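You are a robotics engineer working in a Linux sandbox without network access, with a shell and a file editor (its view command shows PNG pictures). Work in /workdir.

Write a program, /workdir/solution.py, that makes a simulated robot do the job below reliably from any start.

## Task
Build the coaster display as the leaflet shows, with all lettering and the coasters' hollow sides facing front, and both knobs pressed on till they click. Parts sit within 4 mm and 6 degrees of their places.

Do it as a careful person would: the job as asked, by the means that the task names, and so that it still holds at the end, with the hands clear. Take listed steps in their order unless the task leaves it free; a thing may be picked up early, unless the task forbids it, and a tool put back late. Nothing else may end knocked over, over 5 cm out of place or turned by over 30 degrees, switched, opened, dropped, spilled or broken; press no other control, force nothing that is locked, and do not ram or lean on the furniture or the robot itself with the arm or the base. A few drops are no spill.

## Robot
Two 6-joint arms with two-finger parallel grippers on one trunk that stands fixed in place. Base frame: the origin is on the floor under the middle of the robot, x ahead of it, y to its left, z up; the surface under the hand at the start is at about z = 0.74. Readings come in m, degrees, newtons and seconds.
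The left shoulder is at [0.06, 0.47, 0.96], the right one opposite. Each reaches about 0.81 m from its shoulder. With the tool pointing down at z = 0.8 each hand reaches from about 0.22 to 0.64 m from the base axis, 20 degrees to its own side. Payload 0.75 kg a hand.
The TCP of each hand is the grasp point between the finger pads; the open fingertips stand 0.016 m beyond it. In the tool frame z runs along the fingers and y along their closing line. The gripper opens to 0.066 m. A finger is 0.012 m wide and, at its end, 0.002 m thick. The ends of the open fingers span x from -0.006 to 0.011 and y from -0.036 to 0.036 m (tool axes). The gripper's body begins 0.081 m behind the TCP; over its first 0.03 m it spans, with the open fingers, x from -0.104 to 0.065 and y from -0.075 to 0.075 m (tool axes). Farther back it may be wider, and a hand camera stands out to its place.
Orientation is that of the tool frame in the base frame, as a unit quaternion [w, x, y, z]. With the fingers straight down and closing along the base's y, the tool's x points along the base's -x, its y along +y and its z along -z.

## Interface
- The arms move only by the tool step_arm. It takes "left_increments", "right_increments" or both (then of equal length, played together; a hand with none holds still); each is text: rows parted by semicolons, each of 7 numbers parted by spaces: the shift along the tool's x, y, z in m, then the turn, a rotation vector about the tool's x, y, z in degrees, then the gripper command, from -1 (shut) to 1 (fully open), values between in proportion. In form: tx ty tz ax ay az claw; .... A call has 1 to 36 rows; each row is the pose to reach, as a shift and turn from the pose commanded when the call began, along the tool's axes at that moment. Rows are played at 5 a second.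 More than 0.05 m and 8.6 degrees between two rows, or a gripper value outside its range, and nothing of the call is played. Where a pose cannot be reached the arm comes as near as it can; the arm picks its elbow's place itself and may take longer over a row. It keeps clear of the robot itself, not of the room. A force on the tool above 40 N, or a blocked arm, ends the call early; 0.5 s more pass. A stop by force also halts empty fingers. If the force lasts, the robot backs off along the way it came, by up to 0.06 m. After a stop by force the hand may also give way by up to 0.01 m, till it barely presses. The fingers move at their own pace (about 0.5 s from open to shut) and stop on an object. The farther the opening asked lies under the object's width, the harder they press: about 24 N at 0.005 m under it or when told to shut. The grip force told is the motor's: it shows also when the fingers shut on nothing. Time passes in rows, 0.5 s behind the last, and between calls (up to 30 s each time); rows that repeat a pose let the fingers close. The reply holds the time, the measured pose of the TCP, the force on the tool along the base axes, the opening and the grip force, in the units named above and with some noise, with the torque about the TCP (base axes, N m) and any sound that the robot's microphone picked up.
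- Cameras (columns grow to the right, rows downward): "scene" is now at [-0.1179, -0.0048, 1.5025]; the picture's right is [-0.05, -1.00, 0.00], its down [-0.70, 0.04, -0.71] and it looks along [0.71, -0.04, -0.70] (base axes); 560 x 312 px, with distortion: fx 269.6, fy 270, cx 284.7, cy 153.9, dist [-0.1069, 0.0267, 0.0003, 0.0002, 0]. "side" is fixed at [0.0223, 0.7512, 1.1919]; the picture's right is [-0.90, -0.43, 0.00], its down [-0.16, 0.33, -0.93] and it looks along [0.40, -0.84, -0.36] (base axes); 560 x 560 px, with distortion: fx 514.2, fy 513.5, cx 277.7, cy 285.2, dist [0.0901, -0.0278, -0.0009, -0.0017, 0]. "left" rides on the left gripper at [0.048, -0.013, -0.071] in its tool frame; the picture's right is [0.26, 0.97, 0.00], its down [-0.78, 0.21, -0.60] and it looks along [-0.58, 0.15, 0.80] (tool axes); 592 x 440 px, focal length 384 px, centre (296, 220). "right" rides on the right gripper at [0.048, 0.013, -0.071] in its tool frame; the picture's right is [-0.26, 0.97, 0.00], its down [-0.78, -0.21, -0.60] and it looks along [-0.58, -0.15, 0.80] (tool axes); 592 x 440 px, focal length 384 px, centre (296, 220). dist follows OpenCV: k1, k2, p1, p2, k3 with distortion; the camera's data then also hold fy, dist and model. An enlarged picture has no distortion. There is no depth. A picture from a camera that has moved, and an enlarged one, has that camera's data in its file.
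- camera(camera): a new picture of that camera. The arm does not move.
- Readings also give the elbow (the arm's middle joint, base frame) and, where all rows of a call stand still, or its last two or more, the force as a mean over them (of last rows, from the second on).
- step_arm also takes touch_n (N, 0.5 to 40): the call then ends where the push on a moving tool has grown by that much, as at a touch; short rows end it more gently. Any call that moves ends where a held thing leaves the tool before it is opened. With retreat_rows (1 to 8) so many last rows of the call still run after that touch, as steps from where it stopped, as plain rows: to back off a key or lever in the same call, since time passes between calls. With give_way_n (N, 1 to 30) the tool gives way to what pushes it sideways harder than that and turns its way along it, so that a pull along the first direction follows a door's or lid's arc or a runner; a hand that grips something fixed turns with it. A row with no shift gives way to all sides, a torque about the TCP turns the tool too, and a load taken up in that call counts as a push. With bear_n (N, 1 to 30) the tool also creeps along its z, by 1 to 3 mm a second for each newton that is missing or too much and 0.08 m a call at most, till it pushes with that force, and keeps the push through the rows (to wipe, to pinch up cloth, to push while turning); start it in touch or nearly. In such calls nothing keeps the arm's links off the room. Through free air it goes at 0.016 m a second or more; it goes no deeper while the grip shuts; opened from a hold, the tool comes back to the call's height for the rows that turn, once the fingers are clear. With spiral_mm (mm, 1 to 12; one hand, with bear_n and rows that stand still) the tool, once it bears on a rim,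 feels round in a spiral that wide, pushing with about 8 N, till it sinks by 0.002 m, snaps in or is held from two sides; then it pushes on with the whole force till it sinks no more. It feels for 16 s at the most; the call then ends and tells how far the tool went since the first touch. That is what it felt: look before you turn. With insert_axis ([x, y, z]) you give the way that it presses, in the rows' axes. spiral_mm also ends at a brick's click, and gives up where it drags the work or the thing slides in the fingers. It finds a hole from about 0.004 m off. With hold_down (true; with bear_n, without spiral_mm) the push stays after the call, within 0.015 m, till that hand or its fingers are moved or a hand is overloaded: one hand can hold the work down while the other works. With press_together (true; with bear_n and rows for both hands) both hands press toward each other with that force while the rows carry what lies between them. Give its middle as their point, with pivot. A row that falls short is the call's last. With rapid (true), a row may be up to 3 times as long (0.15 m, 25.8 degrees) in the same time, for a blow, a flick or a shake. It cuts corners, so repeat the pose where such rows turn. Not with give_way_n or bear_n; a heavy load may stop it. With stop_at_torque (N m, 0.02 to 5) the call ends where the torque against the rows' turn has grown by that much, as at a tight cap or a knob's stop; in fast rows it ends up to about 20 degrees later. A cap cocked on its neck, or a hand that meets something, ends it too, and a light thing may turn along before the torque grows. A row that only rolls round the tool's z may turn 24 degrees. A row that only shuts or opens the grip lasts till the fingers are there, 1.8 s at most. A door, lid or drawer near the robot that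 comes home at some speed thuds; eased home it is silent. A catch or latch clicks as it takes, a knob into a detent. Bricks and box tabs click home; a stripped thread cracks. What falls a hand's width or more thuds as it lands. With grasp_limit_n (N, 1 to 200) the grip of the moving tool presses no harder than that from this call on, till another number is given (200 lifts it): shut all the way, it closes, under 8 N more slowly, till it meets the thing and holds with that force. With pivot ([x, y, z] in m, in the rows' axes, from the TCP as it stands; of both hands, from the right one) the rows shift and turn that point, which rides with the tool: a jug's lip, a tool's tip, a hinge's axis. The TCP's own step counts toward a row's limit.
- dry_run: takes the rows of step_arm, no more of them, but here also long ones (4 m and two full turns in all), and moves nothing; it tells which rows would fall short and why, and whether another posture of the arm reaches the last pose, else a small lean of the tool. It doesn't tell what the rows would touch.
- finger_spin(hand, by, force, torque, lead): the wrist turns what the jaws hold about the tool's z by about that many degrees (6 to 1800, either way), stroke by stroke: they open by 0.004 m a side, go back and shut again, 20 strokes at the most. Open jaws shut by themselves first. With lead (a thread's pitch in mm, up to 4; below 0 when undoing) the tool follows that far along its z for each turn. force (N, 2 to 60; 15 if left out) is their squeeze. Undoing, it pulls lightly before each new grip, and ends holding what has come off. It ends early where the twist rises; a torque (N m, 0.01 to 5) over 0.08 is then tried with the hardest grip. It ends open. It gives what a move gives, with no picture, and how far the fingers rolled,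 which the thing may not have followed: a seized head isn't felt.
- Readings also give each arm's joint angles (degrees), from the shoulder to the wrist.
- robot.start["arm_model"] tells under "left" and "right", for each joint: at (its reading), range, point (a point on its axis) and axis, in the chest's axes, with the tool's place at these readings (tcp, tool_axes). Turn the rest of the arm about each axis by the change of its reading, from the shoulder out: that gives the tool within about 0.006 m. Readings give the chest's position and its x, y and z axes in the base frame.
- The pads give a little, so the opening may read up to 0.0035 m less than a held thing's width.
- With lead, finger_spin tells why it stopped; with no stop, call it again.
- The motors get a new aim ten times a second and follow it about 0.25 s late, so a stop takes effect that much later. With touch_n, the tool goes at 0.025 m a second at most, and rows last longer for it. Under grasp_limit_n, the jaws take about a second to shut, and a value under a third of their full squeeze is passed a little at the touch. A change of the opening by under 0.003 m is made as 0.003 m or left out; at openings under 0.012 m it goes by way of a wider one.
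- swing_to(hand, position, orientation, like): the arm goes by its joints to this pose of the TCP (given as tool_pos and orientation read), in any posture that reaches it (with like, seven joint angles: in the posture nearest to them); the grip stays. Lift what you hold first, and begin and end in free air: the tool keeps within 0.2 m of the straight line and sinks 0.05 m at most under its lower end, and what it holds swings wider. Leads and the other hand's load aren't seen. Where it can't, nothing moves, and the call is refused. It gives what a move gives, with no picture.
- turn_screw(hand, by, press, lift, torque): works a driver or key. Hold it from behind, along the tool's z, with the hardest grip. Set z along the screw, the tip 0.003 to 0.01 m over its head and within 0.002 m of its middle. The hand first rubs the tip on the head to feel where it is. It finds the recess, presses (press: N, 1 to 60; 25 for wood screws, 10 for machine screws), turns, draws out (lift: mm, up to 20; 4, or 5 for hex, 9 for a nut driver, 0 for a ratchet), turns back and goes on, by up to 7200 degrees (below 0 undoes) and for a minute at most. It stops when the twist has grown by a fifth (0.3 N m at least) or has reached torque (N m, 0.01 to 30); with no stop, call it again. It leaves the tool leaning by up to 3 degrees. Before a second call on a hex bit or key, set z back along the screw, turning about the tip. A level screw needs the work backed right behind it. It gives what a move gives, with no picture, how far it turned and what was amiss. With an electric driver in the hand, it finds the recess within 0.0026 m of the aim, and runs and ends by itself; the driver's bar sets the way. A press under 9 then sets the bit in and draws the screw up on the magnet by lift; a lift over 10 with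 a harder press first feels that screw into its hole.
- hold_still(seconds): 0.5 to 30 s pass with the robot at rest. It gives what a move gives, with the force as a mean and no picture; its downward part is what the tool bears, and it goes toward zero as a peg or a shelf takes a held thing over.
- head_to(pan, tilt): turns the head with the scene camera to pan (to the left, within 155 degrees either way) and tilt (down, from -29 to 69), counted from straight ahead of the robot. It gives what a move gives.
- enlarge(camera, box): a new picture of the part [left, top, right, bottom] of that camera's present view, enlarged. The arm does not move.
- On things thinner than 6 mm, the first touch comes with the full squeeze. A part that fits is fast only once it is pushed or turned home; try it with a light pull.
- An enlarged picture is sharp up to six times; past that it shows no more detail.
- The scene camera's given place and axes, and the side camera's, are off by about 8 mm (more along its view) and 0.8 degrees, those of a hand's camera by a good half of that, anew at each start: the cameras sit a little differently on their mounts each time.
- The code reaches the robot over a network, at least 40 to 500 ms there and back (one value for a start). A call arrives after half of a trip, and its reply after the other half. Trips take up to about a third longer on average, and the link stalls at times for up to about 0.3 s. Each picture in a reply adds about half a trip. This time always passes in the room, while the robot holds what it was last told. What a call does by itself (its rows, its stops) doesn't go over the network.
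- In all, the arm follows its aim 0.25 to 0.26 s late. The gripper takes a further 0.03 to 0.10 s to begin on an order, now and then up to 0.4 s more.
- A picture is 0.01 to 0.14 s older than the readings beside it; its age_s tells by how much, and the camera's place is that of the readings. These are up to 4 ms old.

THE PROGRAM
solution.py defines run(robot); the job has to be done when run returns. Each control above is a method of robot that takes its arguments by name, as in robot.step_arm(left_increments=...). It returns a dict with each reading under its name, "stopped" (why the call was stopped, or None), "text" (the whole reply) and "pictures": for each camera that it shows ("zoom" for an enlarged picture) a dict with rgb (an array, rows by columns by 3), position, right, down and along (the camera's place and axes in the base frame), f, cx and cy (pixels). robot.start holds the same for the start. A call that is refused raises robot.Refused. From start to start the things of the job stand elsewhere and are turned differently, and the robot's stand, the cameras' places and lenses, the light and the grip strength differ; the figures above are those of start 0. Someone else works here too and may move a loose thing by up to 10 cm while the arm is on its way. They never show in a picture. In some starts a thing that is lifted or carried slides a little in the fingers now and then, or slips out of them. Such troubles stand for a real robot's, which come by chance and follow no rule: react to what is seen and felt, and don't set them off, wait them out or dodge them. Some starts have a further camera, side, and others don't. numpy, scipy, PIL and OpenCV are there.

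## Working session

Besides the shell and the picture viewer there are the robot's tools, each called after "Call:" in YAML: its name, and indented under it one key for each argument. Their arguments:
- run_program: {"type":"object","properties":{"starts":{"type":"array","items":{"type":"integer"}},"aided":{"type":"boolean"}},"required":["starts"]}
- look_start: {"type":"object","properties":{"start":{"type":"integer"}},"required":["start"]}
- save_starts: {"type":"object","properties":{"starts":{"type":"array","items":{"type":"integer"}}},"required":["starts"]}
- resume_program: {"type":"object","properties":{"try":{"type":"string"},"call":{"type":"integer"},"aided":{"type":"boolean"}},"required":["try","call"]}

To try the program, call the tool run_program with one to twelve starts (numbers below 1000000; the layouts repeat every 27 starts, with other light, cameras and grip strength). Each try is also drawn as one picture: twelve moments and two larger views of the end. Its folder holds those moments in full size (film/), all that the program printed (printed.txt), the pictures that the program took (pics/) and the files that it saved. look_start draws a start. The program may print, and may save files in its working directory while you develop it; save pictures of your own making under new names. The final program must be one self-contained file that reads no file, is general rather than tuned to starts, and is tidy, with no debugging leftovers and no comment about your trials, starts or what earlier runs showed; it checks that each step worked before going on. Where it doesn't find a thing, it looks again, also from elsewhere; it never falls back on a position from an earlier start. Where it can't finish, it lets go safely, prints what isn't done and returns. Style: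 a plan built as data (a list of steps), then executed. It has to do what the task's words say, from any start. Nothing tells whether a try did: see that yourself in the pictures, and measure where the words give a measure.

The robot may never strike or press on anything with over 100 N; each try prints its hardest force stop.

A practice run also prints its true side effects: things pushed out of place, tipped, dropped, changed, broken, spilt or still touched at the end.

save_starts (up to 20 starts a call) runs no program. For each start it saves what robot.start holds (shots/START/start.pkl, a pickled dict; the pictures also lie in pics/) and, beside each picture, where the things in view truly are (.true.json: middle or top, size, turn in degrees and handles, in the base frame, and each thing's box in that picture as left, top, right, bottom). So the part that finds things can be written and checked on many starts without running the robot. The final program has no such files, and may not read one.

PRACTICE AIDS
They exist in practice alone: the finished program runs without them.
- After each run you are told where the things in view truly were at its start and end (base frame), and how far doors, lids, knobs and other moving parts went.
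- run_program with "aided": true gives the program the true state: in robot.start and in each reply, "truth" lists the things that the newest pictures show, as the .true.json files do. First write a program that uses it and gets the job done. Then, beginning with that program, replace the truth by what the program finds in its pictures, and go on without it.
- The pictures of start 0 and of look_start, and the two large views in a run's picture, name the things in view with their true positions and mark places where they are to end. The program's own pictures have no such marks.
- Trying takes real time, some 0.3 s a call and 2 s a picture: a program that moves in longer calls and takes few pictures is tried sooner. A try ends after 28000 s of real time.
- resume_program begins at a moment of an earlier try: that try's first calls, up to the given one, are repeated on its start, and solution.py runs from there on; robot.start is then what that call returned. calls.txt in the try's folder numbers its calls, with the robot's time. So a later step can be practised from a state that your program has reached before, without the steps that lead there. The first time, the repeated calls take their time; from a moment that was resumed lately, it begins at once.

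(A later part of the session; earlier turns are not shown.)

View /workdir/dev/a.png

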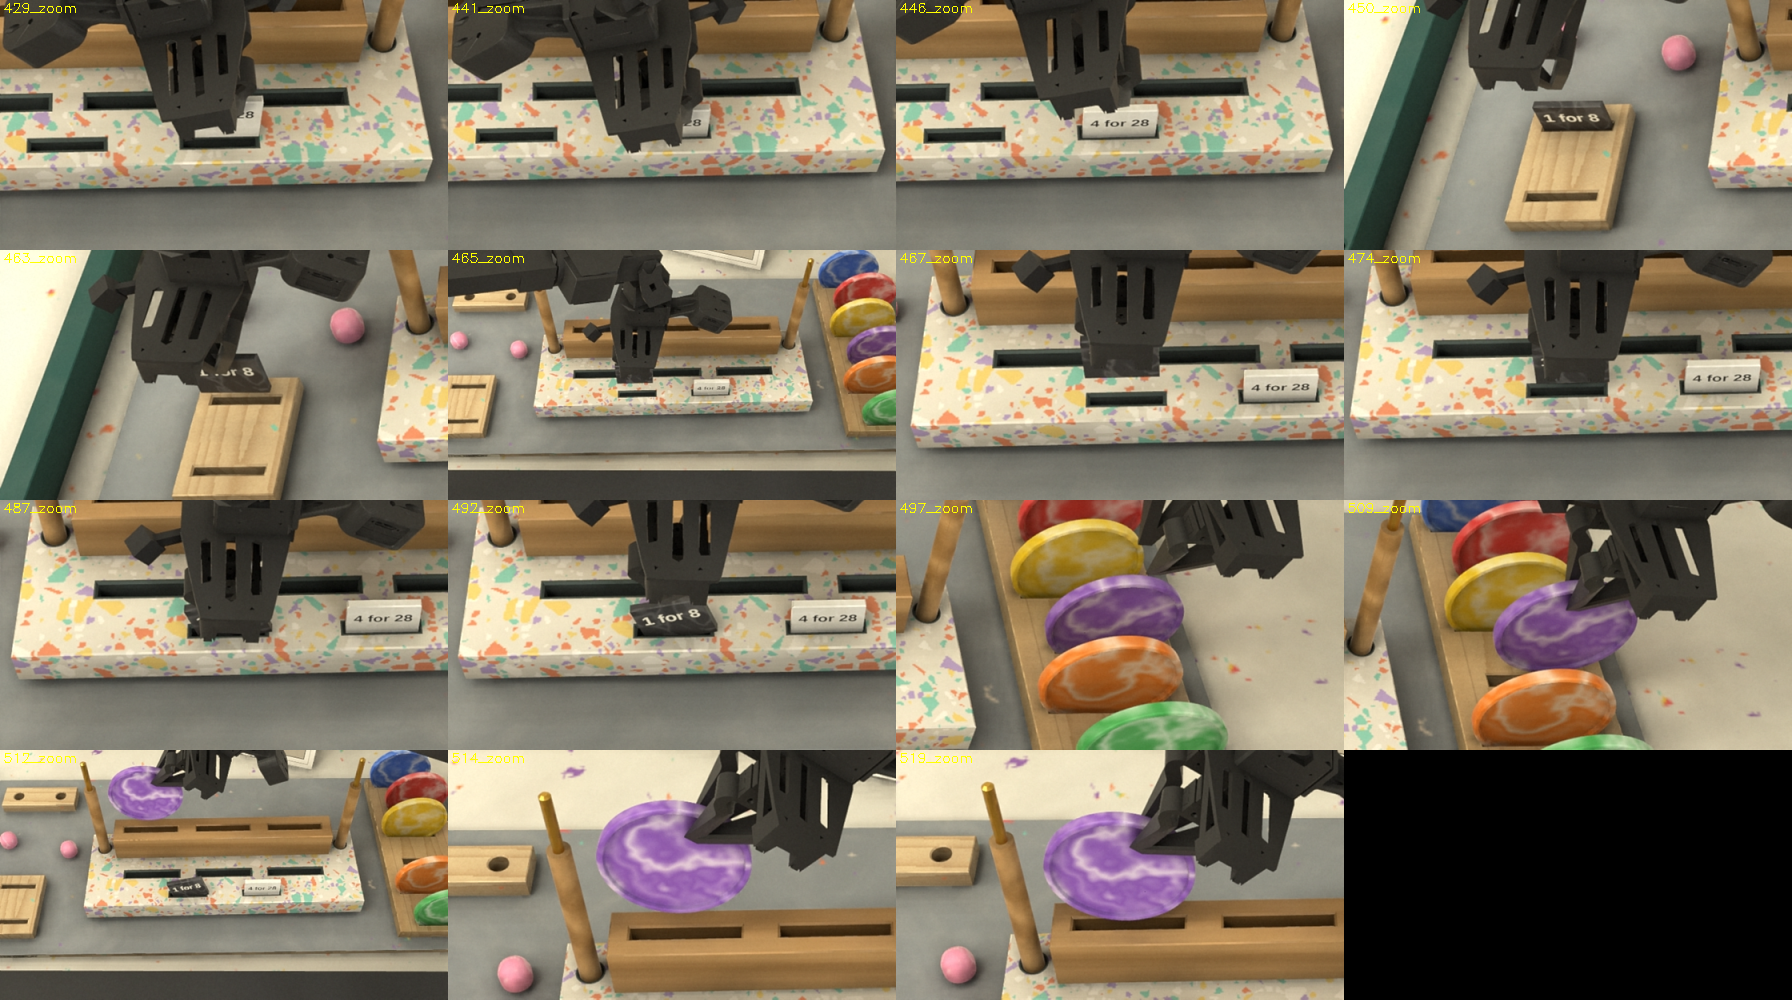

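```bash
cd /workdir && cat dev/tol.py; cat src/30_vision.py
```

```text
exec(open('/workdir/dev/replay.py').read())
import os
np.set_printoptions(precision=1,suppress=True)
W={}
for run in sorted(os.listdir('/workdir/runs')):
    if not any(run.startswith(a) for a in sys.argv[1:]): continue
    start,log=load(run); T=[r['truth'] for n,k,r in log[-6:] if r.get('truth')]
    if not T: continue
    T=max(T[::-1],key=len); P=[t for t in T if 'plinth' in t['name']][0]; Pm=pose([*P['centre'][:2],.791],Z*np.radians(P['yaw']+90))
    for n,S in SEATS.items():
        kind=[w for w in KEYS if w in n][0]; key=(n.split()[0]+' ' if kind in('tile','coaster') else '')+KEYS[kind]
        c=[(carry(inv(Pm@S),np.array([t['centre']]))[0]/MM) for t in T if key in t['name']]
        if c: e=min(c,key=lambda v:norm(v[:2])); W.setdefault(kind,[]).append((round(float(norm(e[:2])),1),run,n,e))
print(P)
for k,v in W.items():
    v.sort(key=lambda x:-x[0]); print(k,len(v),[(a,b[9:],e) for a,b,n,e in v[:4]])
C=W['coaster']
for name,sel in (('front',('yellow','orange','red')),('rear',('purple','blue','green'))):
    e=np.array([x[3] for x in C if x[2].split()[0] in sel]); print(name,len(e),np.histogram(e[:,1],np.arange(-4.5,4.6,.5))[0],'ends',e[e[:,1]>2,1].mean().round(2),e[e[:,1]<-2,1].mean().round(2))
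    e=np.array([x[3] for x in C if x[2].split()[0]==sel[1]]); print(' x of middle',e[:,0].mean().round(2),e[:,0].std().round(2),e[:,0].min(),e[:,0].max())
e=np.array([x[3] for x in W['riser']]); print('riser',e.mean(0),e.std(0))


# ---------------------------------------------------------------------------
# Vision: outlines of the solids, fitted to pictures
# ---------------------------------------------------------------------------

# Paint: its hue and how far that strays (degrees), then the ranges of its saturation,
# of its brightness, and of its brightness against that of its surroundings.
ANY = (0.0, 9.0)
PAINTS = {
    "purple": (275, 22, (0.22, 1.0), (0.15, 9), ANY),
    "blue": (220, 18, (0.30, 1.0), (0.15, 9), ANY),
    "green": (132, 20, (0.22, 1.0), (0.25, 9), ANY),
    "yellow": (53, 10, (0.22, 1.0), (0.30, 9), ANY),
    "orange": (24, 7, (0.42, 1.0), (0.30, 9), ANY),
    "red": (358, 9, (0.28, 1.0), (0.20, 9), ANY),
    "pink": (342, 16, (0.15, 0.55), (0.35, 9), ANY),
    "teal": (170, 18, (0.20, 1.0), (0.08, 0.7), ANY),
    "wood": (33, 9, (0.25, 0.80), (0.20, 9), ANY),
    "brass": (43, 10, (0.45, 1.0), (0.15, 9), ANY),
    "grey": (0, 180, (0.0, 0.22), (0.28, 0.8), (0, 1.05)),
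    "stone": (0, 180, (0.0, 0.55), (0.55, 9), (0.98, 9)),
    "white": (0, 180, (0.0, 0.16), (0.60, 9), (1.0, 9)),
    "black": (0, 180, (0.0, 0.40), (0.0, 0.45), (0, 0.88)),
    "hole": (0, 180, (0.0, 1.0), (0.0, 0.55), (0, 0.75)),
}


def within(value, low, high, soft):
    return np.clip(1 + np.minimum(value - low, high - value) / soft, 0, 1)


def white_of(rgb):
    """The colour of white in a picture that shows mostly table, board and walls."""
    pixels = cv2.blur(rgb.astype("f4"), (5, 5))[::3, ::3].reshape(-1, 3) + 1
    level = pixels.mean(1)
    bright = pixels[level > np.percentile(level, 55)]
    return np.median(bright / bright.mean(1, keepdims=True), 0) * np.percentile(level, 80)


def paint_maps(image, around):
    """How much each pixel looks like each paint (0 to 255), in surroundings so many px wide."""
    smooth = cv2.GaussianBlur(image, (0, 0), 0.8)
    hue, saturation, value = cv2.split(cv2.cvtColor(smooth, cv2.COLOR_RGB2HSV))
    tones = saturation, value, value / (cv2.blur(value, (around, around)) + 0.01)
    maps = {}
    for paint, (middle, stray, *ranges) in PAINTS.items():
        like = 255 * within(180 - abs(abs(hue - middle) - 180), -stray, stray, stray * 0.7)
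        for tone, limits in zip(tones, ranges):
            like *= within(tone, *limits, 0.1)
        maps[paint] = like.astype(np.uint8)
    return maps


def stated_pose(picture):
    u, _, v = np.linalg.svd(np.column_stack([picture[k] for k in ("right", "down", "along")]))
    T = pose(picture["position"])
    T[:3, :3] = u @ v
    return T


class View:
    """An undistorted picture and the pose T of its camera."""

    def __init__(self, picture, T, white, around=31):
        self.T, self.rgb, self.white = T, picture["rgb"], white
        self.focal = picture["f"]
        self.centre = np.array([picture["cx"], picture["cy"]]) - 0.5
        self.size = np.array(self.rgb.shape[1::-1])
        self.maps, self.blind = paint_maps((self.rgb / white).astype("f4"), around), {}
        self.q = self.covariance = None

    def colours(self, pixels):
        return read_at(self.rgb, pixels) / self.white

    def likeness(self, paint, pixels):
        """How much a table of places looks like the paint, from 0 to 1."""
        return read_at(self.maps[paint], pixels) / np.float32(255)

    def project(self, points):
        local = (points - self.T[:3, 3]) @ self.T[:3, :3]
        depth = np.maximum(local[..., 2], 1e-3)
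        return self.focal * local[..., :2] / depth[..., None] + self.centre, depth

    def shows(self, points):
        pixels, depth = self.project(points)
        return (depth > 0.02) & (pixels > 3).all(-1) & (pixels < self.size - 4).all(-1)

    def sees(self, points, paint, scene):
        """Which points are in the picture, neither hidden nor where it is blind to the paint."""
        seen = self.shows(points)
        seen[seen] = ~hidden(self.T[:3, 3], points[seen], scene)
        if paint in self.blind:
            columns, rows = self.project(points[seen])[0].round().astype(int).T
            seen[seen] = self.blind[paint][rows, columns] == 0
        return seen

    def blot(self, paint, points, outside=False):
        """Makes the view blind to a paint inside or outside the outline of some points."""
        if not self.shows(points).any():
            return
        outline = cv2.convexHull(self.project(points)[0].round().astype(np.int32))
        area = cv2.fillConvexPoly(np.zeros_like(self.maps[paint]), outline, 1) ^ outside
        self.blind[paint] = self.blind.get(paint, 0) | cv2.polylines(area, [outline], True, 1, 5)
        self.maps[paint][self.blind[paint] > 0] = 0


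def read_at(image, pixels):
    """Values at a table of pixel places; zero outside the picture."""
    return cv2.remap(image, pixels.astype("f4"), None, cv2.INTER_LINEAR)


class Outline:
    """Points along those edges of a body that a view should show."""

    def __init__(self, view, body, scene=(), gap=5):
        self.view, self.body = view, body
        shape, eye = body.shape, view.T[:3, 3]
        sight = carry(inv(body.T), eye[None]) - (shape.a + shape.b) / 2
        facing, other = ((unit(sight) * face).sum(1) for face in (shape.face, shape.other))
        edges = np.flatnonzero(((facing > 0) != (other > 0)) | (shape.mark & (facing > 0.2)))
        along = (shape.b - shape.a)[edges]
        length = norm(np.cross(along, unit(sight[edges]))) / np.maximum(norm(sight[edges]), 0.1)
        ends = np.cumsum(np.minimum(length * view.focal / gap, 200))
        marks = np.arange(0.5, ends[-1])
        index = np.searchsorted(ends, marks)
        starts = np.r_[0, ends[:-1]][index]
        share = (marks - starts) / (ends[index] - starts)
        points = shape.a[edges[index]] + share[:, None] * along[index]
        seen = view.sees(carry(body.T, points), shape.paints[0], {body, *scene})
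        self.points, index = points[seen], index[seen]
        self.paint = shape.paint[edges[index]]
        pixels = self.pixels(body.T)
        tangent = self.pixels(body.T, unit(along[index]) * 1e-4) - pixels
        outward = self.pixels(body.T, shape.out[edges[index]] * 1e-4) - pixels
        normal = unit(tangent[:, ::-1] * [1, -1])
        self.normals = normal * np.sign((normal * outward).sum(1, keepdims=True))

    def __len__(self):
        return len(self.points)

    def pixels(self, T, offset=0.0):
        return self.view.project(carry(T, self.points + offset))[0]

    def likeness(self, pixels):
        """How like its own paint each point is, at a table of places (rows x points)."""
        values = np.zeros(pixels.shape[:2], "f4")
        for paint in set(self.paint):
            mine = self.paint == paint
            values[:, mine] = self.view.likeness(paint, pixels[:, mine])
        return values

    def contrast(self, poses, width):
        """For each pose of the body, the sum of paint inside less paint outside the outline."""
        sums = []
        for first in range(0, len(poses), 2000):
            pixels = self.pixels(poses[first:first + 2000])
            inside = self.likeness(pixels - width * self.normals)
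            sums.append((inside * (1 - 0.8 * self.likeness(pixels + width * self.normals))).sum(1))
        return np.concatenate(sums)

    def edges(self, reach):
        """Offset (px) of the likeliest edge along each normal, and a weight for it."""
        view, normals = self.view, self.normals
        steps = span(reach + 5, 0.5)
        pixels = self.pixels(self.body.T) + steps[:, None, None] * normals
        colours = sum(view.colours(pixels + side * normals[:, ::-1] * [1, -1])
                      for side in (-1.2, 0, 1.2)) / 3
        slope = norm(gaussian_filter1d(colours, 1.6, axis=0, order=1))
        paint = self.likeness(pixels)
        inside = np.maximum(np.roll(paint, 4, 0), np.roll(paint, 7, 0))
        outside = np.minimum(np.roll(paint, -4, 0), np.roll(paint, -7, 0))
        before, after = np.roll(slope, 1, 0), np.roll(slope, -1, 0)
        weight = ((slope > before) & (slope >= after)) * np.clip(slope / 0.03 - 0.2, 0, 1)
        weight *= inside * (1 - 0.8 * outside) * (abs(steps) <= reach)[:, None]
        nearness = np.exp(-(steps / reach) ** 2)[:, None]
        best = (weight * nearness * slope ** 0.3).argmax(0), np.arange(len(self))
        curve = np.minimum(before[best] - 2 * slope[best] + after[best], -1e-9)
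        fine = np.clip(0.25 * (before[best] - after[best]) / curve, -0.5, 0.5)
        return steps[best[0]] + fine, weight[best]

    def gradient(self):
        """The points in the world, and how a shift of each moves it along its normal (px/m)."""
        world = carry(self.body.T, self.points)
        local = carry(inv(self.view.T), world)
        sideways = (self.normals * local[:, :2]).sum(1) / local[:, 2]
        gradient = np.column_stack([self.normals, -sideways]) * self.view.focal / local[:, 2:]
        return world, gradient @ self.view.T[:3, :3].T


def outlines(views, bodies, scene, gap=5):
    found = (Outline(view, body, scene, gap) for view in views for body in bodies)
    return [outline for outline in found if len(outline) >= 4]


class Free:
    """An unknown motion that some views and bodies share, with its spread (mm, degrees)."""

    def __init__(self, members, frame, shift, turn):
        self.members, self.frame = list(members), frame.copy()
        self.spread = np.r_[np.ones(3) * shift * MM, np.ones(3) * turn * DEG] + 1e-7
        self.moved = np.zeros(6)

    def move(self, step):
        motion = self.frame @ untwist(step) @ inv(self.frame)
        for member in self.members:
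            member.T = motion @ member.T
        self.moved += step

    def columns(self, world, gradient):
        axes = self.frame[:3, :3]
        return np.hstack([gradient @ axes, np.cross(world - self.frame[:3, 3], gradient) @ axes])


def fit(views, bodies, scene, frees, reach=8):
    """Moves the frees till the bodies' outlines lie on the edges in the views.

    Returns the covariance of the frees' motions.
    """
    prior = np.concatenate([free.spread for free in frees]) ** -2.0
    for turn, reach in enumerate(np.geomspace(reach, 2.5, 6)):
        if turn % 3 == 0:
            lines = outlines(views, bodies, scene)
        rows, offsets, weights = [np.zeros((0, len(prior)))], [[]], [[]]
        for line in lines:
            world, gradient = line.gradient()
            offset, weight = line.edges(reach * max(1, np.median(norm(gradient)) * MM / 3))
            rows.append(np.hstack([
                free.columns(world, gradient)
                * ((line.body in free.members) - (line.view in free.members)) for free in frees]))
            noise = 0.5 ** 2 + (0.3 * MM * norm(gradient)) ** 2
            offsets.append(offset)
            weights.append(weight / noise * min(1, 30 / len(line)))
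        J, offset, weight = np.vstack(rows), np.concatenate(offsets), np.concatenate(weights)
        pull = prior * np.concatenate([free.moved for free in frees])
        step = np.zeros(len(prior))
        for softness in (1.0, 0.5, 0.3, 0.3):
            trust = weight / (1 + ((offset - J @ step) / (softness * reach)) ** 2) ** 2
            information = J.T @ (J * trust[:, None]) + np.diag(prior)
            step = np.linalg.solve(information, J.T @ (trust * offset) - pull)
        for free, part in zip(frees, step.reshape(-1, 6)):
            free.move(part)
    return inv(information)


def matches(views, body, scene):
    """How many points of a body's visible outline lie on edges of its paint, out of how many."""
    good = count = 0
    for line in outlines(views, [body], scene, 3):
        slack = 1.0 + 0.7 * MM * norm(line.gradient()[1])
        offset, weight = line.edges(slack.max() + 1)
        good += (np.minimum(2 * weight, 1) * (abs(offset) < slack)).sum()
        count += len(line)
    return good, max(count, 8)


def agreement(views, body, scene):
    good, count = matches(views, body, scene)
    return good / count


def sweep(views, bodies, scene, motions, width=2.0):
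    """The best of some motions (in the world) for bodies that move together, and its score."""
    lines = outlines(views, bodies, scene, 6)
    score = np.zeros(len(motions))
    for line in lines:
        score += line.contrast(motions @ line.body.T, width)
    return motions[score.argmax()], score.max() / max(8, sum(map(len, lines)))


def flat_motions(centre, reach, step, turn=0.0, turn_step=1.0):
    """Level shifts (mm) and turns (degrees) about a point."""
    table = grid(span(reach[0], step), span(reach[1], step), span(turn, turn_step))
    return pose(centre + table * [MM, MM, 0], table * Z * DEG) @ pose(-centre)


def surface_points(solid, count):
    """Points spread evenly over a convex solid, and the normals there."""
    hull = ConvexHull(solid)
    corners = solid[hull.simplices]
    areas = norm(np.cross(corners[:, 1] - corners[:, 0], corners[:, 2] - corners[:, 0]))
    faces = np.searchsorted(np.cumsum(areas) / areas.sum(), (np.arange(count) + 0.5) / count)
    points = np.einsum("nc,nca->na", RANDOM.dirichlet([1, 1, 1], count), corners[faces])
    return points, hull.equations[faces, :3]


def likely_poses(views, body, scene, box, count=12):
    """Poses in a box in which a body covers much of its paint, and little else, in all views."""
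    step, shape, paint = 4 * MM, body.shape, body.shape.paints[0]
    axes = [np.arange(low, high, step) for low, high in box.T]
    cells, size, volumes = grid(*axes), [len(axis) for axis in axes], []
    for view in views:
        like = view.likeness(paint, view.project(cells)[0].reshape(size[0], -1, 2)).ravel()
        volumes.append((1.6 * like - 1) * view.sees(cells, paint, set(scene) - {body}))

    def covering(poses, samples):
        points, normals = surface_points(shape.solids[0] - shape.middle, samples)
        places, total = np.moveaxis(carry(poses, points) - cells[0], -1, 0) / step, 0
        for view, volume in zip(views, volumes):
            sight = unit(poses[..., :3, 3] - view.T[:3, 3])
            facing = abs(np.einsum("...a,...ab->...b", sight, poses[..., :3, :3]) @ normals.T)
            total += facing * map_coordinates(volume.reshape(size), places, order=1, cval=-1)
        return np.maximum(total, -0.2).mean(-1)

    middles = RANDOM.choice(cells[sum(volumes).argsort()[-int(20000 * shape.radius):]], 60000)
    poses = pose(middles, random_turns(60000))
    poses = poses[covering(poses, 30).argsort()[-count:]]
    for width in np.geomspace(2, 0.3, 8):
        spread = np.outer(np.linspace(0, width, 200), np.repeat([0.1 * shape.radius, 6 * DEG], 3))
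        trials = poses[:, None] @ untwist(RANDOM.normal(size=(count, 200, 6)) * spread)
        poses = trials[range(count), covering(trials, 200).argmax(1)]
    return poses @ pose(-shape.middle)
```

```bash
cd /workdir; ls; ls src dev; cmp solution.py /tmp/solution_061.py && echo same; wc -l src/*
```

```text
dev
pics
runs
shots
solution.py
src
start0
dev:
a.png
agree.py
all.txt
armfit.py
armfit2.py
b.png
ba0.py
ba1.py
base.py
base2.py
bench.pkl
bench.py
build.sh
c.png
cad.py
coarse.py
coarse2.py
coarse3.py
coarse4.py
collect.py
crook.py
crop.py
debug.py
e1.py
e2.py
e3.py
ed.py
eng.py
entry.py
fake.py
feas.py
finds
finds.py
handfit.py
k.py
kin0.py
kp.py
lay.py
looks.py
lying.py
m.py
m2.py
mem.py
mk10.py
mont.py
o1.txt
o2.txt
one.py
ratio.py
rect.py
replay.py
signerr.py
signs
signset.py
signtest.py
slides.py
slip.py
slots.py
surv.py
surv2.py
t1.py
t10.py
t2.py
t3.py
t4.py
t5.py
t6.py
t7.py
t8.py
t9.py
terr.py
tilefinds.py
tol.py
tours.py
unused.py
wall.py
why.py
why2.py
x.py
y.py

src:
10_geometry.py
20_kit.py
30_vision.py
40_arm.py
50_bench.py
60_paths.py
70_choice.py
80_skills.py
90_plan.py
same
   243 src/10_geometry.py
   177 src/20_kit.py
   312 src/30_vision.py
   322 src/40_arm.py
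   422 src/50_bench.py
   162 src/60_paths.py
   165 src/70_choice.py
   352 src/80_skills.py
   288 src/90_plan.py
  2443 total
```

```bash
cd /workdir; cat src/90_plan.py
```

```text
# ---------------------------------------------------------------------------
# The steps
# ---------------------------------------------------------------------------

def building_site(bench):
    """Where on the board the plinth is within easy reach of both hands."""
    board = bench["board"]
    x, y = board.T[:2, 3] / MM
    turned = abs(heading(bench["plinth"].T)) > np.pi / 2
    return Place(board, at(max(-100, 360 - x), np.clip(-y, -35, 35), PLINTH_HEIGHT, 180 * turned))


def place_of(bench, name):
    """The place of a part in the display; post 1 and knob 1 go on the robot's right."""
    plinth, (kind, *number) = bench["plinth"], name.split()
    sink = KINDS[bench[name].kind].sink * MM
    if kind == "knob":
        return Place(bench[f"post {number[0]}"], inv(SEATS["post 1"]) @ SEATS["knob 1"], sink)
    if kind == "post" and plinth.T[1, 1] < 0:
        name = f"post {3 - int(number[0])}"
    return Place(plinth, SEATS[name], sink)


def find_things(bench):
    for arm in bench.arms:
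        bench.machine.swing(arm, HOME)
    for pan, tilt in ((0, 52), (14, 48), (-14, 48), (0, 60)):
        bench.turn_head(pan, tilt)
        if bench.survey():
            return
    bench.things.clear()
    raise Failed("the kit is not in sight")


def views_of(bench, point, paint):
    """Pictures of a place from four sides and from the head, for seeking a paint."""
    arm, views = bench.arms[int(point[1] < 0)], []
    make_room(bench, arm)
    bench.machine.grip([arm], FULL_OPENING)
    x, y = np.clip([point[0], abs(point[1])], [0.38, 0.1], [0.55, 0.4])
    for q in viewpoints(bench, arm, point, ([x - 0.2, y - 0.2, 0.93], [x + 0.12, y + 0.2, 1.1]), 4):
        travel(bench, arm, q)
        views.append(bench.hand_view(arm, around=101))
        for finger in arm.bodies()[:2]:
            views[-1].blot(paint, finger.points)
    travel(bench, arm, HOME)
    return views + [bench.zoom(point[None], 0.25)]


def hunt(bench, part):
    """Looks for a lost part where it was last, and then all along the board."""
    last, paint = part.T, part.shape.paints[0]
    for point in (part.middle, *bench.on_board([0], (220, 440, 0, -220, -440))):
        views = views_of(bench, point, paint)
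        shown = bench.find(part, views, point)
        if SEEN < shown < 0.8:
            point, part.T, part.base = part.middle, last, None
            shown = bench.find(part, views + views_of(bench, point, paint), point)
        if shown > 0.6:
            return
        part.T, part.base = last, None
    raise Failed(f"the {part.name} is nowhere to be seen")


def locate(bench, name):
    """Makes sure that a loose part is where the model has it, and that a bar stands upright."""
    part = bench[name]
    if bench.is_loose(part):
        views = [bench.zoom(part.points, 0.12)]
        bench.follow(part, views)
        if agreement(views, part, bench.scene()) < SEEN:
            part.leave()
    slots = [old for old in (part.target, part.origin) if old and old.sink and part.kind != "knob"]
    if part.base is None and not any(bench.find_in_slot(part, slot) for slot in slots):
        hunt(bench, part)
    if part.kind in BARS and bench.is_loose(part):
        make_liftable(bench, part)
    if part.kind in BARS and not part.upright:
        spots = [(spot, cost + 2) for spot, cost in bar_spots(bench, part, clearings(bench))]
        set_upright(bench, part, bar_spots(bench, part, parkings(bench)) + spots)


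def parkings(bench):
    """Places for a bar beside the board."""
    return [Place(bench.table, at(10, side * y, -BOARD_THICKNESS, yaw))
            for side in (1, -1) for y in (445, 505) for yaw in (90, -90)]


def clearings(bench):
    """Places for a bar on the board, before or behind the plinth."""
    return [Place(bench["board"], at(x, yaw=yaw)) for x in span(140, 20) for yaw in (0, 180)]


def bar_spots(bench, bar, spots):
    """The spots that are free for a bar, each with the cost of mounting it from there."""
    site = building_site(bench)
    return onward_costs(bench, bar, spots, Place(site.base, site.seat @ SEATS[bar.name]),
                        [*bench.pile(bench["plinth"]), bench["riser"], bench["sign"]])


def make_liftable(bench, bar):
    """Drags a bar into the open if it leans, or if the fingers cannot get round its middle."""
    leans = abs(bar.T[2, [0, 2]]).max() < np.cos(10 * DEG)
    kind = KINDS[bar.kind] if bar.upright else fallen_grasp(bar)
    if leans or best_pick(bench, bar, kind).cost == np.inf:
        spots = [spot for spot in clearings(bench) + parkings(bench) if is_free(bench, bar, spot)]
        way = best_drag(bench, bar, spots)
        if way.cost < np.inf:
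            drag(bench, bar, way)
            hunt(bench, bar)


def set_upright(bench, part, spots):
    """Picks up a part that has fallen over, turns it from hand to hand, and stands it in a spot."""
    pick = best_pick(bench, part, fallen_grasp(part))
    ways = ways_on(bench, bench.other(pick.arm), part, spots)
    if not ways:
        raise Failed(f"there is no room to stand the {part.name} up")
    take(bench, part, pick)
    offer, way = best_meeting(bench, pick.arm, ways)
    hand_over(bench, pick.arm, offer, way)
    put(bench, way.arm, way.place)
    if part.kind != "post":
        hunt(bench, part)
    if not part.upright:
        raise Failed(f"the {part.name} is not the right way up yet")


def set_aside(bench, name):
    """Moves a part out of the plinth's way, if it is in it."""
    locate(bench, name)
    part, plinth, site = bench[name], bench["plinth"], building_site(bench)
    track = [Body(PLINTH, T) for T in between(plinth.T, site.T, np.linspace(0, 1, 5))]
    room = 12 * MM if part.kind == "knob" else 39 * MM
    if gap_between(carry(part.T, skin(part.shape)), track) > room:
        return
    if part.kind == "knob":
        spots = [Place(bench["board"], at(x, y)) for x in (0, 45) for y in (290, 330, 370)]
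        spots = [(spot, 0) for spot in spots if is_free(bench, part, spot)]
    else:
        spots = bar_spots(bench, part, parkings(bench))
    move(bench, part, best_stopover(bench, part, spots))


def draw_plinth_near(bench):
    """Brings the plinth within reach; feet that stand off the board are first lifted onto it."""
    plinth, inward = bench["plinth"], -bench["board"].T[:3, 0]
    if tilt_of(plinth) > 2 * DEG:
        if bench.overhang() > 12 * MM:
            slide_plinth(bench, shifted(plinth.T, inward * (bench.overhang() + 4 * MM)))
        on_board = shifted(levelled(plinth), inward * (bench.overhang() + 35 * MM))
        slide_plinth(bench, on_board, lifted=True)
    site = building_site(bench).T
    if norm(plinth.points - carry(site, PLINTH.points)).max() > 25 * MM:
        slide_plinth(bench, site)


def stopovers(bench, part):
    """Places where a hand can leave a part for the other hand, or for a fresh grip."""
    if part.kind in BARS:
        return clearings(bench) + parkings(bench)
    if part.kind == "knob":
        if bench["plinth"].T[0, 0] > 0:
            return [Place(bench["plinth"], at(-44, y)) for y in (-178, -140, -105, 105, 140, 178)]
        return [Place(bench["sign"], at(0, y, 40)) for y in span(120, 40)]
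    return [place_of(bench, other.name) for other in bench.things.values()
            if other.kind == part.kind and other is not part]


def bring_nearer(bench, part, place):
    """Moves a part to a spot from which it gets to its place far more easily, if there is one."""
    direct = best_carry(bench, part, part.T, place).cost
    if direct > 2.5:
        spots = onward_costs(bench, part, stopovers(bench, part), place)
        detour = best_stopover(bench, part, spots)
        by_both_hands = np.inf
        if part.kind in ("post", "tile") and not part.upright:
            by_both_hands = max(9, best_pick(bench, part, fallen_grasp(part)).cost)
        if by_both_hands < min(direct, detour.cost):
            set_upright(bench, part, [(place, 0), *spots])
        elif detour.cost < direct:
            move(bench, part, detour)


def mount(bench, name):
    """Puts a part in its place in the display, unless it is there; the sign needs its posts."""
    locate(bench, name)
    if name == "sign":
        for post in POSTS:
            mount(bench, post)
    part, place = bench[name], place_of(bench, name)
    if not rests_in(part, place):
        bring_nearer(bench, part, place)
    if not rests_in(part, place):
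        move(bench, part, best_carry(bench, part, part.T, place))


def inspect(bench):
    """Looks over the finished display, with the hands clear of it."""
    withdraw(bench)
    views = [bench.zoom(carry(bench["plinth"].T, block((-65, 65), (0, y), (0, 200)) * MM))
             for y in (200, -200)]
    bench.blot_dark(views, [])
    bench.adjust(views, [], 6)
    for name in SEATS:
        if bench.is_gone(bench[name], views) or not rests_in(bench[name], place_of(bench, name)):
            raise Failed(f"the {name} is not in its place")


# Each step is an action and the parts that it is done to, one by one.
PLAN = [
    (find_things,),
    (calibrate,),
    (locate, "knob 1", "knob 2"),
    (set_aside, "riser", "sign", "knob 1", "knob 2"),
    (draw_plinth_near,),
    (mount, "riser"),
    (mount, "post 1", "post 2"),
    (mount, "black tile", "white tile"),
    (mount, "purple coaster", "blue coaster", "green coaster"),
    (mount, "yellow coaster", "orange coaster", "red coaster"),
    (mount, "sign"),
    (mount, "knob 1", "knob 2"),
    (inspect,),
]
TRIES = 6
# A picture that shows nothing of a thing can also leave the numerics with nothing to work on.
TROUBLES = (Failed, ArithmeticError, LookupError, ValueError, cv2.error)


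def recover(bench):
    """Frees the hands, takes them home and looks again where things are; tells whether it has."""
    for _ in range(TRIES):
        try:
            for arm in bench.arms:
                free_hand(bench, arm)
            if bench.things:
                withdraw(bench)
                bench.review()
            return True
        except TROUBLES as trouble:
            print(f"Trouble: {trouble}.")
    return False


def attempt(bench, action, *names):
    """Tries an action a few times, and tells whether it has worked.

    After every second failure, a loose part counts as lost, so that it is sought afresh.
    """
    for failures in range(TRIES):
        if failures and failures % 2 == 0 and names and bench.is_loose(bench[names[0]]):
            bench[names[0]].leave()
        try:
            action(bench, *names)
            return True
        except TROUBLES as trouble:
            print(f"Trouble: {trouble}.")
            if not recover(bench):
                break
    return False


def farthest_first(bench, names):
    """The order in which parts from one rack need not be carried over one another."""
    rack = np.mean([bench[name].T[1, 3] for name in names])
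    return sorted(names, key=lambda name: -abs(place_of(bench, name).T[1, 3] - rack))


def execute(bench):
    """Works through the plan, and returns the steps that are left undone."""
    for number, (action, *names) in enumerate(PLAN):
        if action is mount and bench[names[0]].kind != "knob":
            names = farthest_first(bench, names)
        for done in range(max(1, len(names))):
            if not attempt(bench, action, *names[done:done + 1]):
                return [(action, *names[done:]), *PLAN[number + 1:]]
    return []


def run(robot):
    undone = execute(Bench(Machine(robot)))
    for action, *names in undone:
        print("Not done:", action.__name__.replace("_", " "), ", ".join(names))
    if not undone:
        print("The display is built.")
```

```bash
cd /workdir; cat src/80_skills.py
```

```text
# ---------------------------------------------------------------------------
# Skills
# ---------------------------------------------------------------------------

def make_room(bench, arm):
    if not bench.other(arm).at_home:
        travel(bench, bench.other(arm), HOME)


def withdraw(bench):
    for arm in bench.arms:
        travel(bench, arm, HOME)


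def reach_for(bench, arm, part, kind, hold):
    """Brings the open fingers to either side of a part."""
    machine = bench.machine
    machine.grip([arm], kind.gap)
    travel(bench, arm, arm.solve(part.T @ hold @ BACK_OFF))
    if bench.is_loose(part) and bench.follow(part) or bench.look(arm, part, reach=12) < SEEN:
        raise Failed(f"the {part.name} is not where it was")
    machine.glide(arm, part.T @ hold @ at(z=-28), 0.004)
    leeway = 8 if part.kind in BARS else 5
    for short in (23, 18, 13, 8, 4, 1, 0):
        goal = part.T @ hold @ at(z=-short)
        machine.creep(arm, goal, 0.3)
        if norm((goal - arm.tool())[:3, 3]) > (leeway + short / 2) * MM:
            raise Failed(f"the {arm.side} hand does not get to the {part.name}")
    if bench.is_loose(part) and bench.follow(part):
        raise Failed(f"the {part.name} has been moved")


def check_grip(arm, part, kind):
    if abs(arm.opening / MM - kind.width + 1.5) > 4.5:
        raise Failed(f"the {arm.side} hand did not close on the {part.name}")


def take(bench, part, way):
    """Grips a part and lifts it clear."""
    machine, arm, kind = bench.machine, way.arm, way.kind
    if not np.isfinite(way.cost):
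        raise Failed(f"no hand can move the {part.name}")
    make_room(bench, arm)
    reach_for(bench, arm, part, kind, way.hold)
    machine.grip([arm], 0)
    machine.clicked = False
    part.leave(0 if bench.is_loose(part) else kind.sink * MM)
    check_grip(arm, part, kind)
    arm.clasp(part, kind, way.hold)
    machine.lift(arm, kind.sink * MM + HOVER)
    bench.look(arm, part)
    check_hold(arm)


def tool_for(arm, goal):
    """The tool's pose that puts the held part at a goal."""
    return goal @ inv(arm.in_hand)


class Lowering:
    """Brings a held part down into a place, by sight and by touch."""

    def __init__(self, bench, arm, place, aside):
        self.bench, self.machine, self.arm, self.part = bench, bench.machine, arm, arm.held
        self.aside = aside * [1, 1, 0]
        tools = tool_for(arm, place.T @ arm.kind.turns)
        cost = visit_costs(bench, arm, arm.kind, tools, [self.part])
        if not np.isfinite(cost).any():
            raise Failed(f"the {arm.side} hand cannot bring the {self.part.name} to its place")
        self.place = Place(place.base, place.seat @ arm.kind.turns[cost.argmin()], place.sink)

    def above(self, height):
        return shifted(tool_for(self.arm, self.place.T), self.aside + Z * height)

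    def offset(self):
        return (self.arm.tool() @ self.arm.in_hand - self.place.T)[:3, 3]

    def astray(self):
        return norm(self.offset()[:2]) > 7 * MM or self.offset()[2] < -5 * MM

    def watch(self):
        self.bench.look(self.arm, self.part, self.place.T)
        check_hold(self.arm)

    def approach(self):
        """Comes to just above the place, and returns the height last aimed at."""
        arm, sink = self.arm, self.place.sink
        travel(self.bench, arm, arm.solve(self.above(sink + HOVER + 12 * MM)))
        plinth = self.bench["plinth"]
        if self.place.base in self.bench.pile(plinth) and self.bench.follow(plinth):
            travel(self.bench, arm, arm.solve(self.above(sink + HOVER + 12 * MM)))
        self.watch()
        self.machine.glide(arm, self.above(sink + HOVER), 0.003)
        level, watched = sink + HOVER, False
        while self.offset()[2] > sink + 4 * MM and level > sink - 10 * MM:
            level -= 3 * MM
            self.machine.creep(arm, self.above(level))
            if not watched and self.offset()[2] < sink + 11 * MM:
                watched = True
                self.watch()
        return level

    def sink(self, level, enough):
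        """Goes down till the part rests no higher than enough; wiggles it where it catches."""
        arm, wiggles, stalls = self.arm, 0, 0
        while wiggles < 5 and level > -25 * MM:
            before = self.offset()[2]
            level -= 7 * MM if 6 * MM < before < self.place.sink - 8 * MM else 3 * MM
            self.machine.creep(arm, self.above(level), 0)
            stalls = stalls + 1 if self.offset()[2] > before - 1.2 * MM else 0
            while (stalls > 2 or stalls and arm.force[2] > 5) and wiggles < 5:
                before = self.offset()[2]
                if before < min(enough, (2.5 + 1.5 * wiggles) * MM):
                    return
                wiggles += 1
                toward = np.clip(-1000 * self.offset(), -2, 2) * [1, 1, 0]
                circle = ring(1.5 + 0.6 * wiggles, -wiggles / 2, sides=8) + toward
                self.machine.push(arm, self.above(level), [*circle, 0 * Z])
                if self.astray():
                    return
                stalls *= self.offset()[2] > before - 1.5 * MM

    def press(self):
        """Pushes down ever harder till a click is heard."""
        for force in (5, 10, 15, 20, 25, 30):
            self.machine.push(self.arm, self.above(0), [-Z * force] * 2)
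            if self.machine.clicked:
                return True
        return False


class Threading(Lowering):
    """Brings the sign down over both posts, which may lean a little in their holes."""

    def astray(self):
        now, due = carry(np.array([self.arm.tool() @ self.arm.in_hand, self.place.T]), SIGN_HOLES)
        return super().astray() or norm((now - due)[:, :2]).max() > 8 * MM

    def watch(self):
        super().watch()
        posts = sorted((self.bench[name] for name in POSTS), key=lambda post: post.T[1, 3])
        for post in posts:
            if self.bench.is_gone(post, self.bench.last_views):
                post.leave(KINDS["post"].sink * MM)
                raise Failed(f"the {post.name} has left its hole")
        if self.offset()[2] > self.place.sink:
            holes = carry(self.place.T, SIGN_HOLES)
            tips = np.vstack([carry(post.T, POST_TIP) for post in posts])
            onto = level_motion(holes[holes[:, 1].argsort()], tips)
            self.place.seat = inv(self.place.base.T) @ onto @ self.place.T

    def sink(self, level, enough):
        """Goes on only if both tips have entered; a sign with one end caught tilts and jams."""
        while -10 * MM < level - self.offset()[2] and self.offset()[2] > self.place.sink - 6 * MM:
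            level -= 3 * MM
            self.machine.creep(self.arm, self.above(level), 0)
        self.watch()
        if abs(self.part.T[2, 1]) < 1.5 * DEG and not self.astray():
            super().sink(level, enough)


def has_lost(arm):
    return arm.opening < (arm.kind.width - 5) * MM


def check_hold(arm):
    if has_lost(arm):
        raise Failed(f"the {arm.held.name} slipped out of the fingers")


def let_go(bench, arm, place):
    """Opens the fingers, draws them back and checks that the part has stayed in its place."""
    machine, part = bench.machine, arm.held
    machine.relax([arm])
    machine.grip([arm], arm.kind.gap)
    arm.held, part.base, part.T = None, place.base, place.T
    machine.glide(arm, arm.tool() @ BACK_OFF, 0.008)
    if bench.look(arm, part) < SEEN:
        part.base = None
    if part.base is None or place.base.kind != "post" and not rests_in(part, place):
        raise Failed(f"the {part.name} did not stay in its place")


def put(bench, arm, place):
    """Sets the held part into a place; a knob on a post is pressed till it clicks."""
    arm.held.target, snaps = place, place.base.kind == "post"
    enough = 7 * MM if snaps else np.clip(0.4 * place.sink, 4 * MM, 6 * MM)
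    drift, threads = np.zeros(3), arm.held.kind == "sign" and place.sink > 0
    for probe in np.array([0 * X, 0 * X, -X, X, Y, -Y]) * 2.5:
        aside = place.T[:3, :3] @ (probe - arm.kind.ahead * X) * MM - drift
        lowering = (Threading if threads else Lowering)(bench, arm, place, aside)
        bench.machine.clicked = False
        lowering.sink(lowering.approach(), enough)
        lowering.watch()
        home = lowering.offset()[2] < enough + 1 * MM and not lowering.astray()
        if snaps:
            home = bench.machine.clicked or home and lowering.press()
        if home:
            return let_go(bench, arm, lowering.place)
        drift = np.clip(lowering.offset() - lowering.aside, -2 * MM, 2 * MM)
        bench.machine.relax([arm])
        bench.machine.lift(arm, place.sink + HOVER - lowering.offset()[2])
    raise Failed(f"the {arm.held.name} does not go in")


def move(bench, part, way):
    take(bench, part, way)
    put(bench, way.arm, way.place)


def hand_over(bench, giver, offer, way):
    """Passes the held part to the other hand, at the joint angles of the offer."""
    machine, part = bench.machine, giver.held
    taker, kind, hold = way.arm, way.kind, way.hold
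    travel(bench, giver, offer)
    bench.look(giver, part)
    check_hold(giver)
    giver.held = None
    try:
        reach_for(bench, taker, part, kind, hold)
        machine.grip([taker], 0)
        check_grip(taker, part, kind)
    except Failed:
        giver.held = part
        free_hand(bench, taker)
        raise
    taker.clasp(part, kind, hold)
    machine.grip([giver], giver.kind.gap + 6 * MM)
    machine.glide(giver, giver.tool() @ BACK_OFF, 0.008)
    make_room(bench, taker)
    bench.look(taker, part)
    check_hold(taker)


def set_down(bench, arm):
    """Puts a held part back where it came from, or else on whatever is right below it."""
    machine = bench.machine
    machine.relax([arm])
    if arm.held.kind == "knob" and machine.clicked:
        return let_go(bench, arm, arm.held.target)
    try:
        machine.lift(arm, arm.kind.sink * MM + HOVER)
        machine.swing(arm, arm.q - sag(arm.q))
        put(bench, arm, arm.held.origin)
    except Failed:
        if arm.held:
            machine.touch_down(arm)


def free_hand(bench, arm):
    """Sets down what a hand holds, and draws it back from whatever it is at."""
    machine = bench.machine
    if arm.held and not has_lost(arm):
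        set_down(bench, arm)
    if arm.held:
        lost, arm.held = arm.held, None
        lost.T = arm.tool() @ arm.in_hand
        lost.T = shifted(lost.T, Z * (TABLE_TOP - lost.points[:, 2].min()))
    if not arm.at_home:
        machine.relax([arm])
        machine.grip([arm], min(FULL_OPENING, max(arm.gap, arm.opening + 14 * MM)))
        with suppress(Failed):
            machine.glide(arm, arm.tool() @ BACK_OFF, 0.008)
        machine.swing(arm, arm.q - sag(arm.q))


def drag(bench, bar, way):
    """Takes a bar by the fingertips, however it leans, and lays it down in the open."""
    machine, arm = bench.machine, way.arm
    make_room(bench, arm)
    reach_for(bench, arm, bar, way.kind, way.hold)
    machine.grip([arm], 0)
    bar.leave()
    arm.clasp(bar, replace(way.kind, width=max(arm.opening / MM, 16)), way.hold)
    check_hold(arm)
    machine.lift(arm, HOVER)
    travel(bench, arm, arm.solve(shifted(tool_for(arm, way.place.T), Z * HOVER)))
    machine.touch_down(arm)
    arm.held, arm.gap, bar.T = None, FULL_OPENING, way.place.T
    free_hand(bench, arm)


def tilt_of(plinth):
    """The angle by which the plinth's far side hangs lower than its near side."""
    return np.arcsin(plinth.T[0, 2])


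def levelled(plinth):
    """The plinth's pose once its far side is raised, about its nearer feet."""
    feet = at(-FEET * np.sign(plinth.T[0, 0]), 0, -PLINTH_HEIGHT)
    return pose((plinth.T @ feet)[:3, 3], Z * heading(plinth.T)) @ inv(feet)


def haul(bench, holds, T, forces):
    """Aims both hands at their holds on the plinth at pose T, and adds a force for each."""
    aims = {arm: arm.solve(T @ holds[arm]) - sag(arm.q) + arm.yielding(force)
            for arm, force in zip(holds, forces)}
    bench.machine.play({arm: [np.clip(aim, arm.q - MOST_LEAD, arm.q + MOST_LEAD)]
                        for arm, aim in aims.items()}, 0.006)


def raise_far_side(bench, holds):
    """Pulls up ever harder till the plinth's far feet clear the board; returns the force."""
    plinth = bench["plinth"]
    level = levelled(plinth)
    for force in range(6, 31, 2):
        haul(bench, holds, level, [Z * force] * 2)
        fit([bench.zoom(plinth.points)], [plinth], bench.scene(), [bench.play_of(plinth)])
        if tilt_of(plinth) < -0.7 * DEG:
            plinth.T = level
            return force
    raise Failed("the plinth's far side does not rise")


def slide_plinth(bench, goal, lifted=False):
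    """Slides the plinth to a goal with both hands, which take part of its weight."""
    machine, plinth = bench.machine, bench["plinth"]
    choice = [HANDLES[int(plinth.T[0, 0] < 0)]] if lifted else HANDLES
    handles = {arm: best_handle(bench, arm, goal, choice) for arm in bench.arms}
    make_room(bench, bench.arms[0])
    for arm, (handle, hold) in handles.items():
        reach_for(bench, arm, plinth, handle, hold)
    machine.grip(bench.arms, 0)
    for arm, (handle, _) in handles.items():
        check_grip(arm, plinth, handle)
    holds = {arm: inv(plinth.T) @ arm.tool() for arm in bench.arms}
    upward = Z * (raise_far_side(bench, holds) if lifted else 5)
    start, pulls = plinth.T, np.zeros((2, 3))
    spots = np.array([hold[:3, 3] for hold in holds.values()])
    for stride in np.r_[5, 10, np.full(40, 15)] * MM:
        left = norm((goal - plinth.T)[:2, 3])
        if left < 10 * MM:
            break
        target = between(plinth.T, goal, min(1, stride / left))
        haul(bench, holds, target, upward + pulls)
        for arm, (handle, _) in handles.items():
            check_grip(arm, plinth, handle)
        hands = np.array([arm.tool()[:3, 3] for arm in holds])
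        pulls = 0.9 * pulls + 200 * (carry(target, spots) - hands) * [1, 1, 0]
        pulls *= min(1, 22 / norm(pulls).max())
        plinth.T = level_motion(carry(start, spots), hands) @ start
    haul(bench, holds, plinth.T, 0 * pulls)
    machine.relax(bench.arms)
    for arm, (handle, _) in handles.items():
        machine.grip([arm], handle.gap)
        machine.glide(arm, arm.tool() @ BACK_OFF, 0.008)
    withdraw(bench)
    bench.review()
    if norm((goal - plinth.T)[:2, 3]) > 25 * MM or lifted and tilt_of(plinth) > 2 * DEG:
        raise Failed("the plinth did not follow the hands")
```

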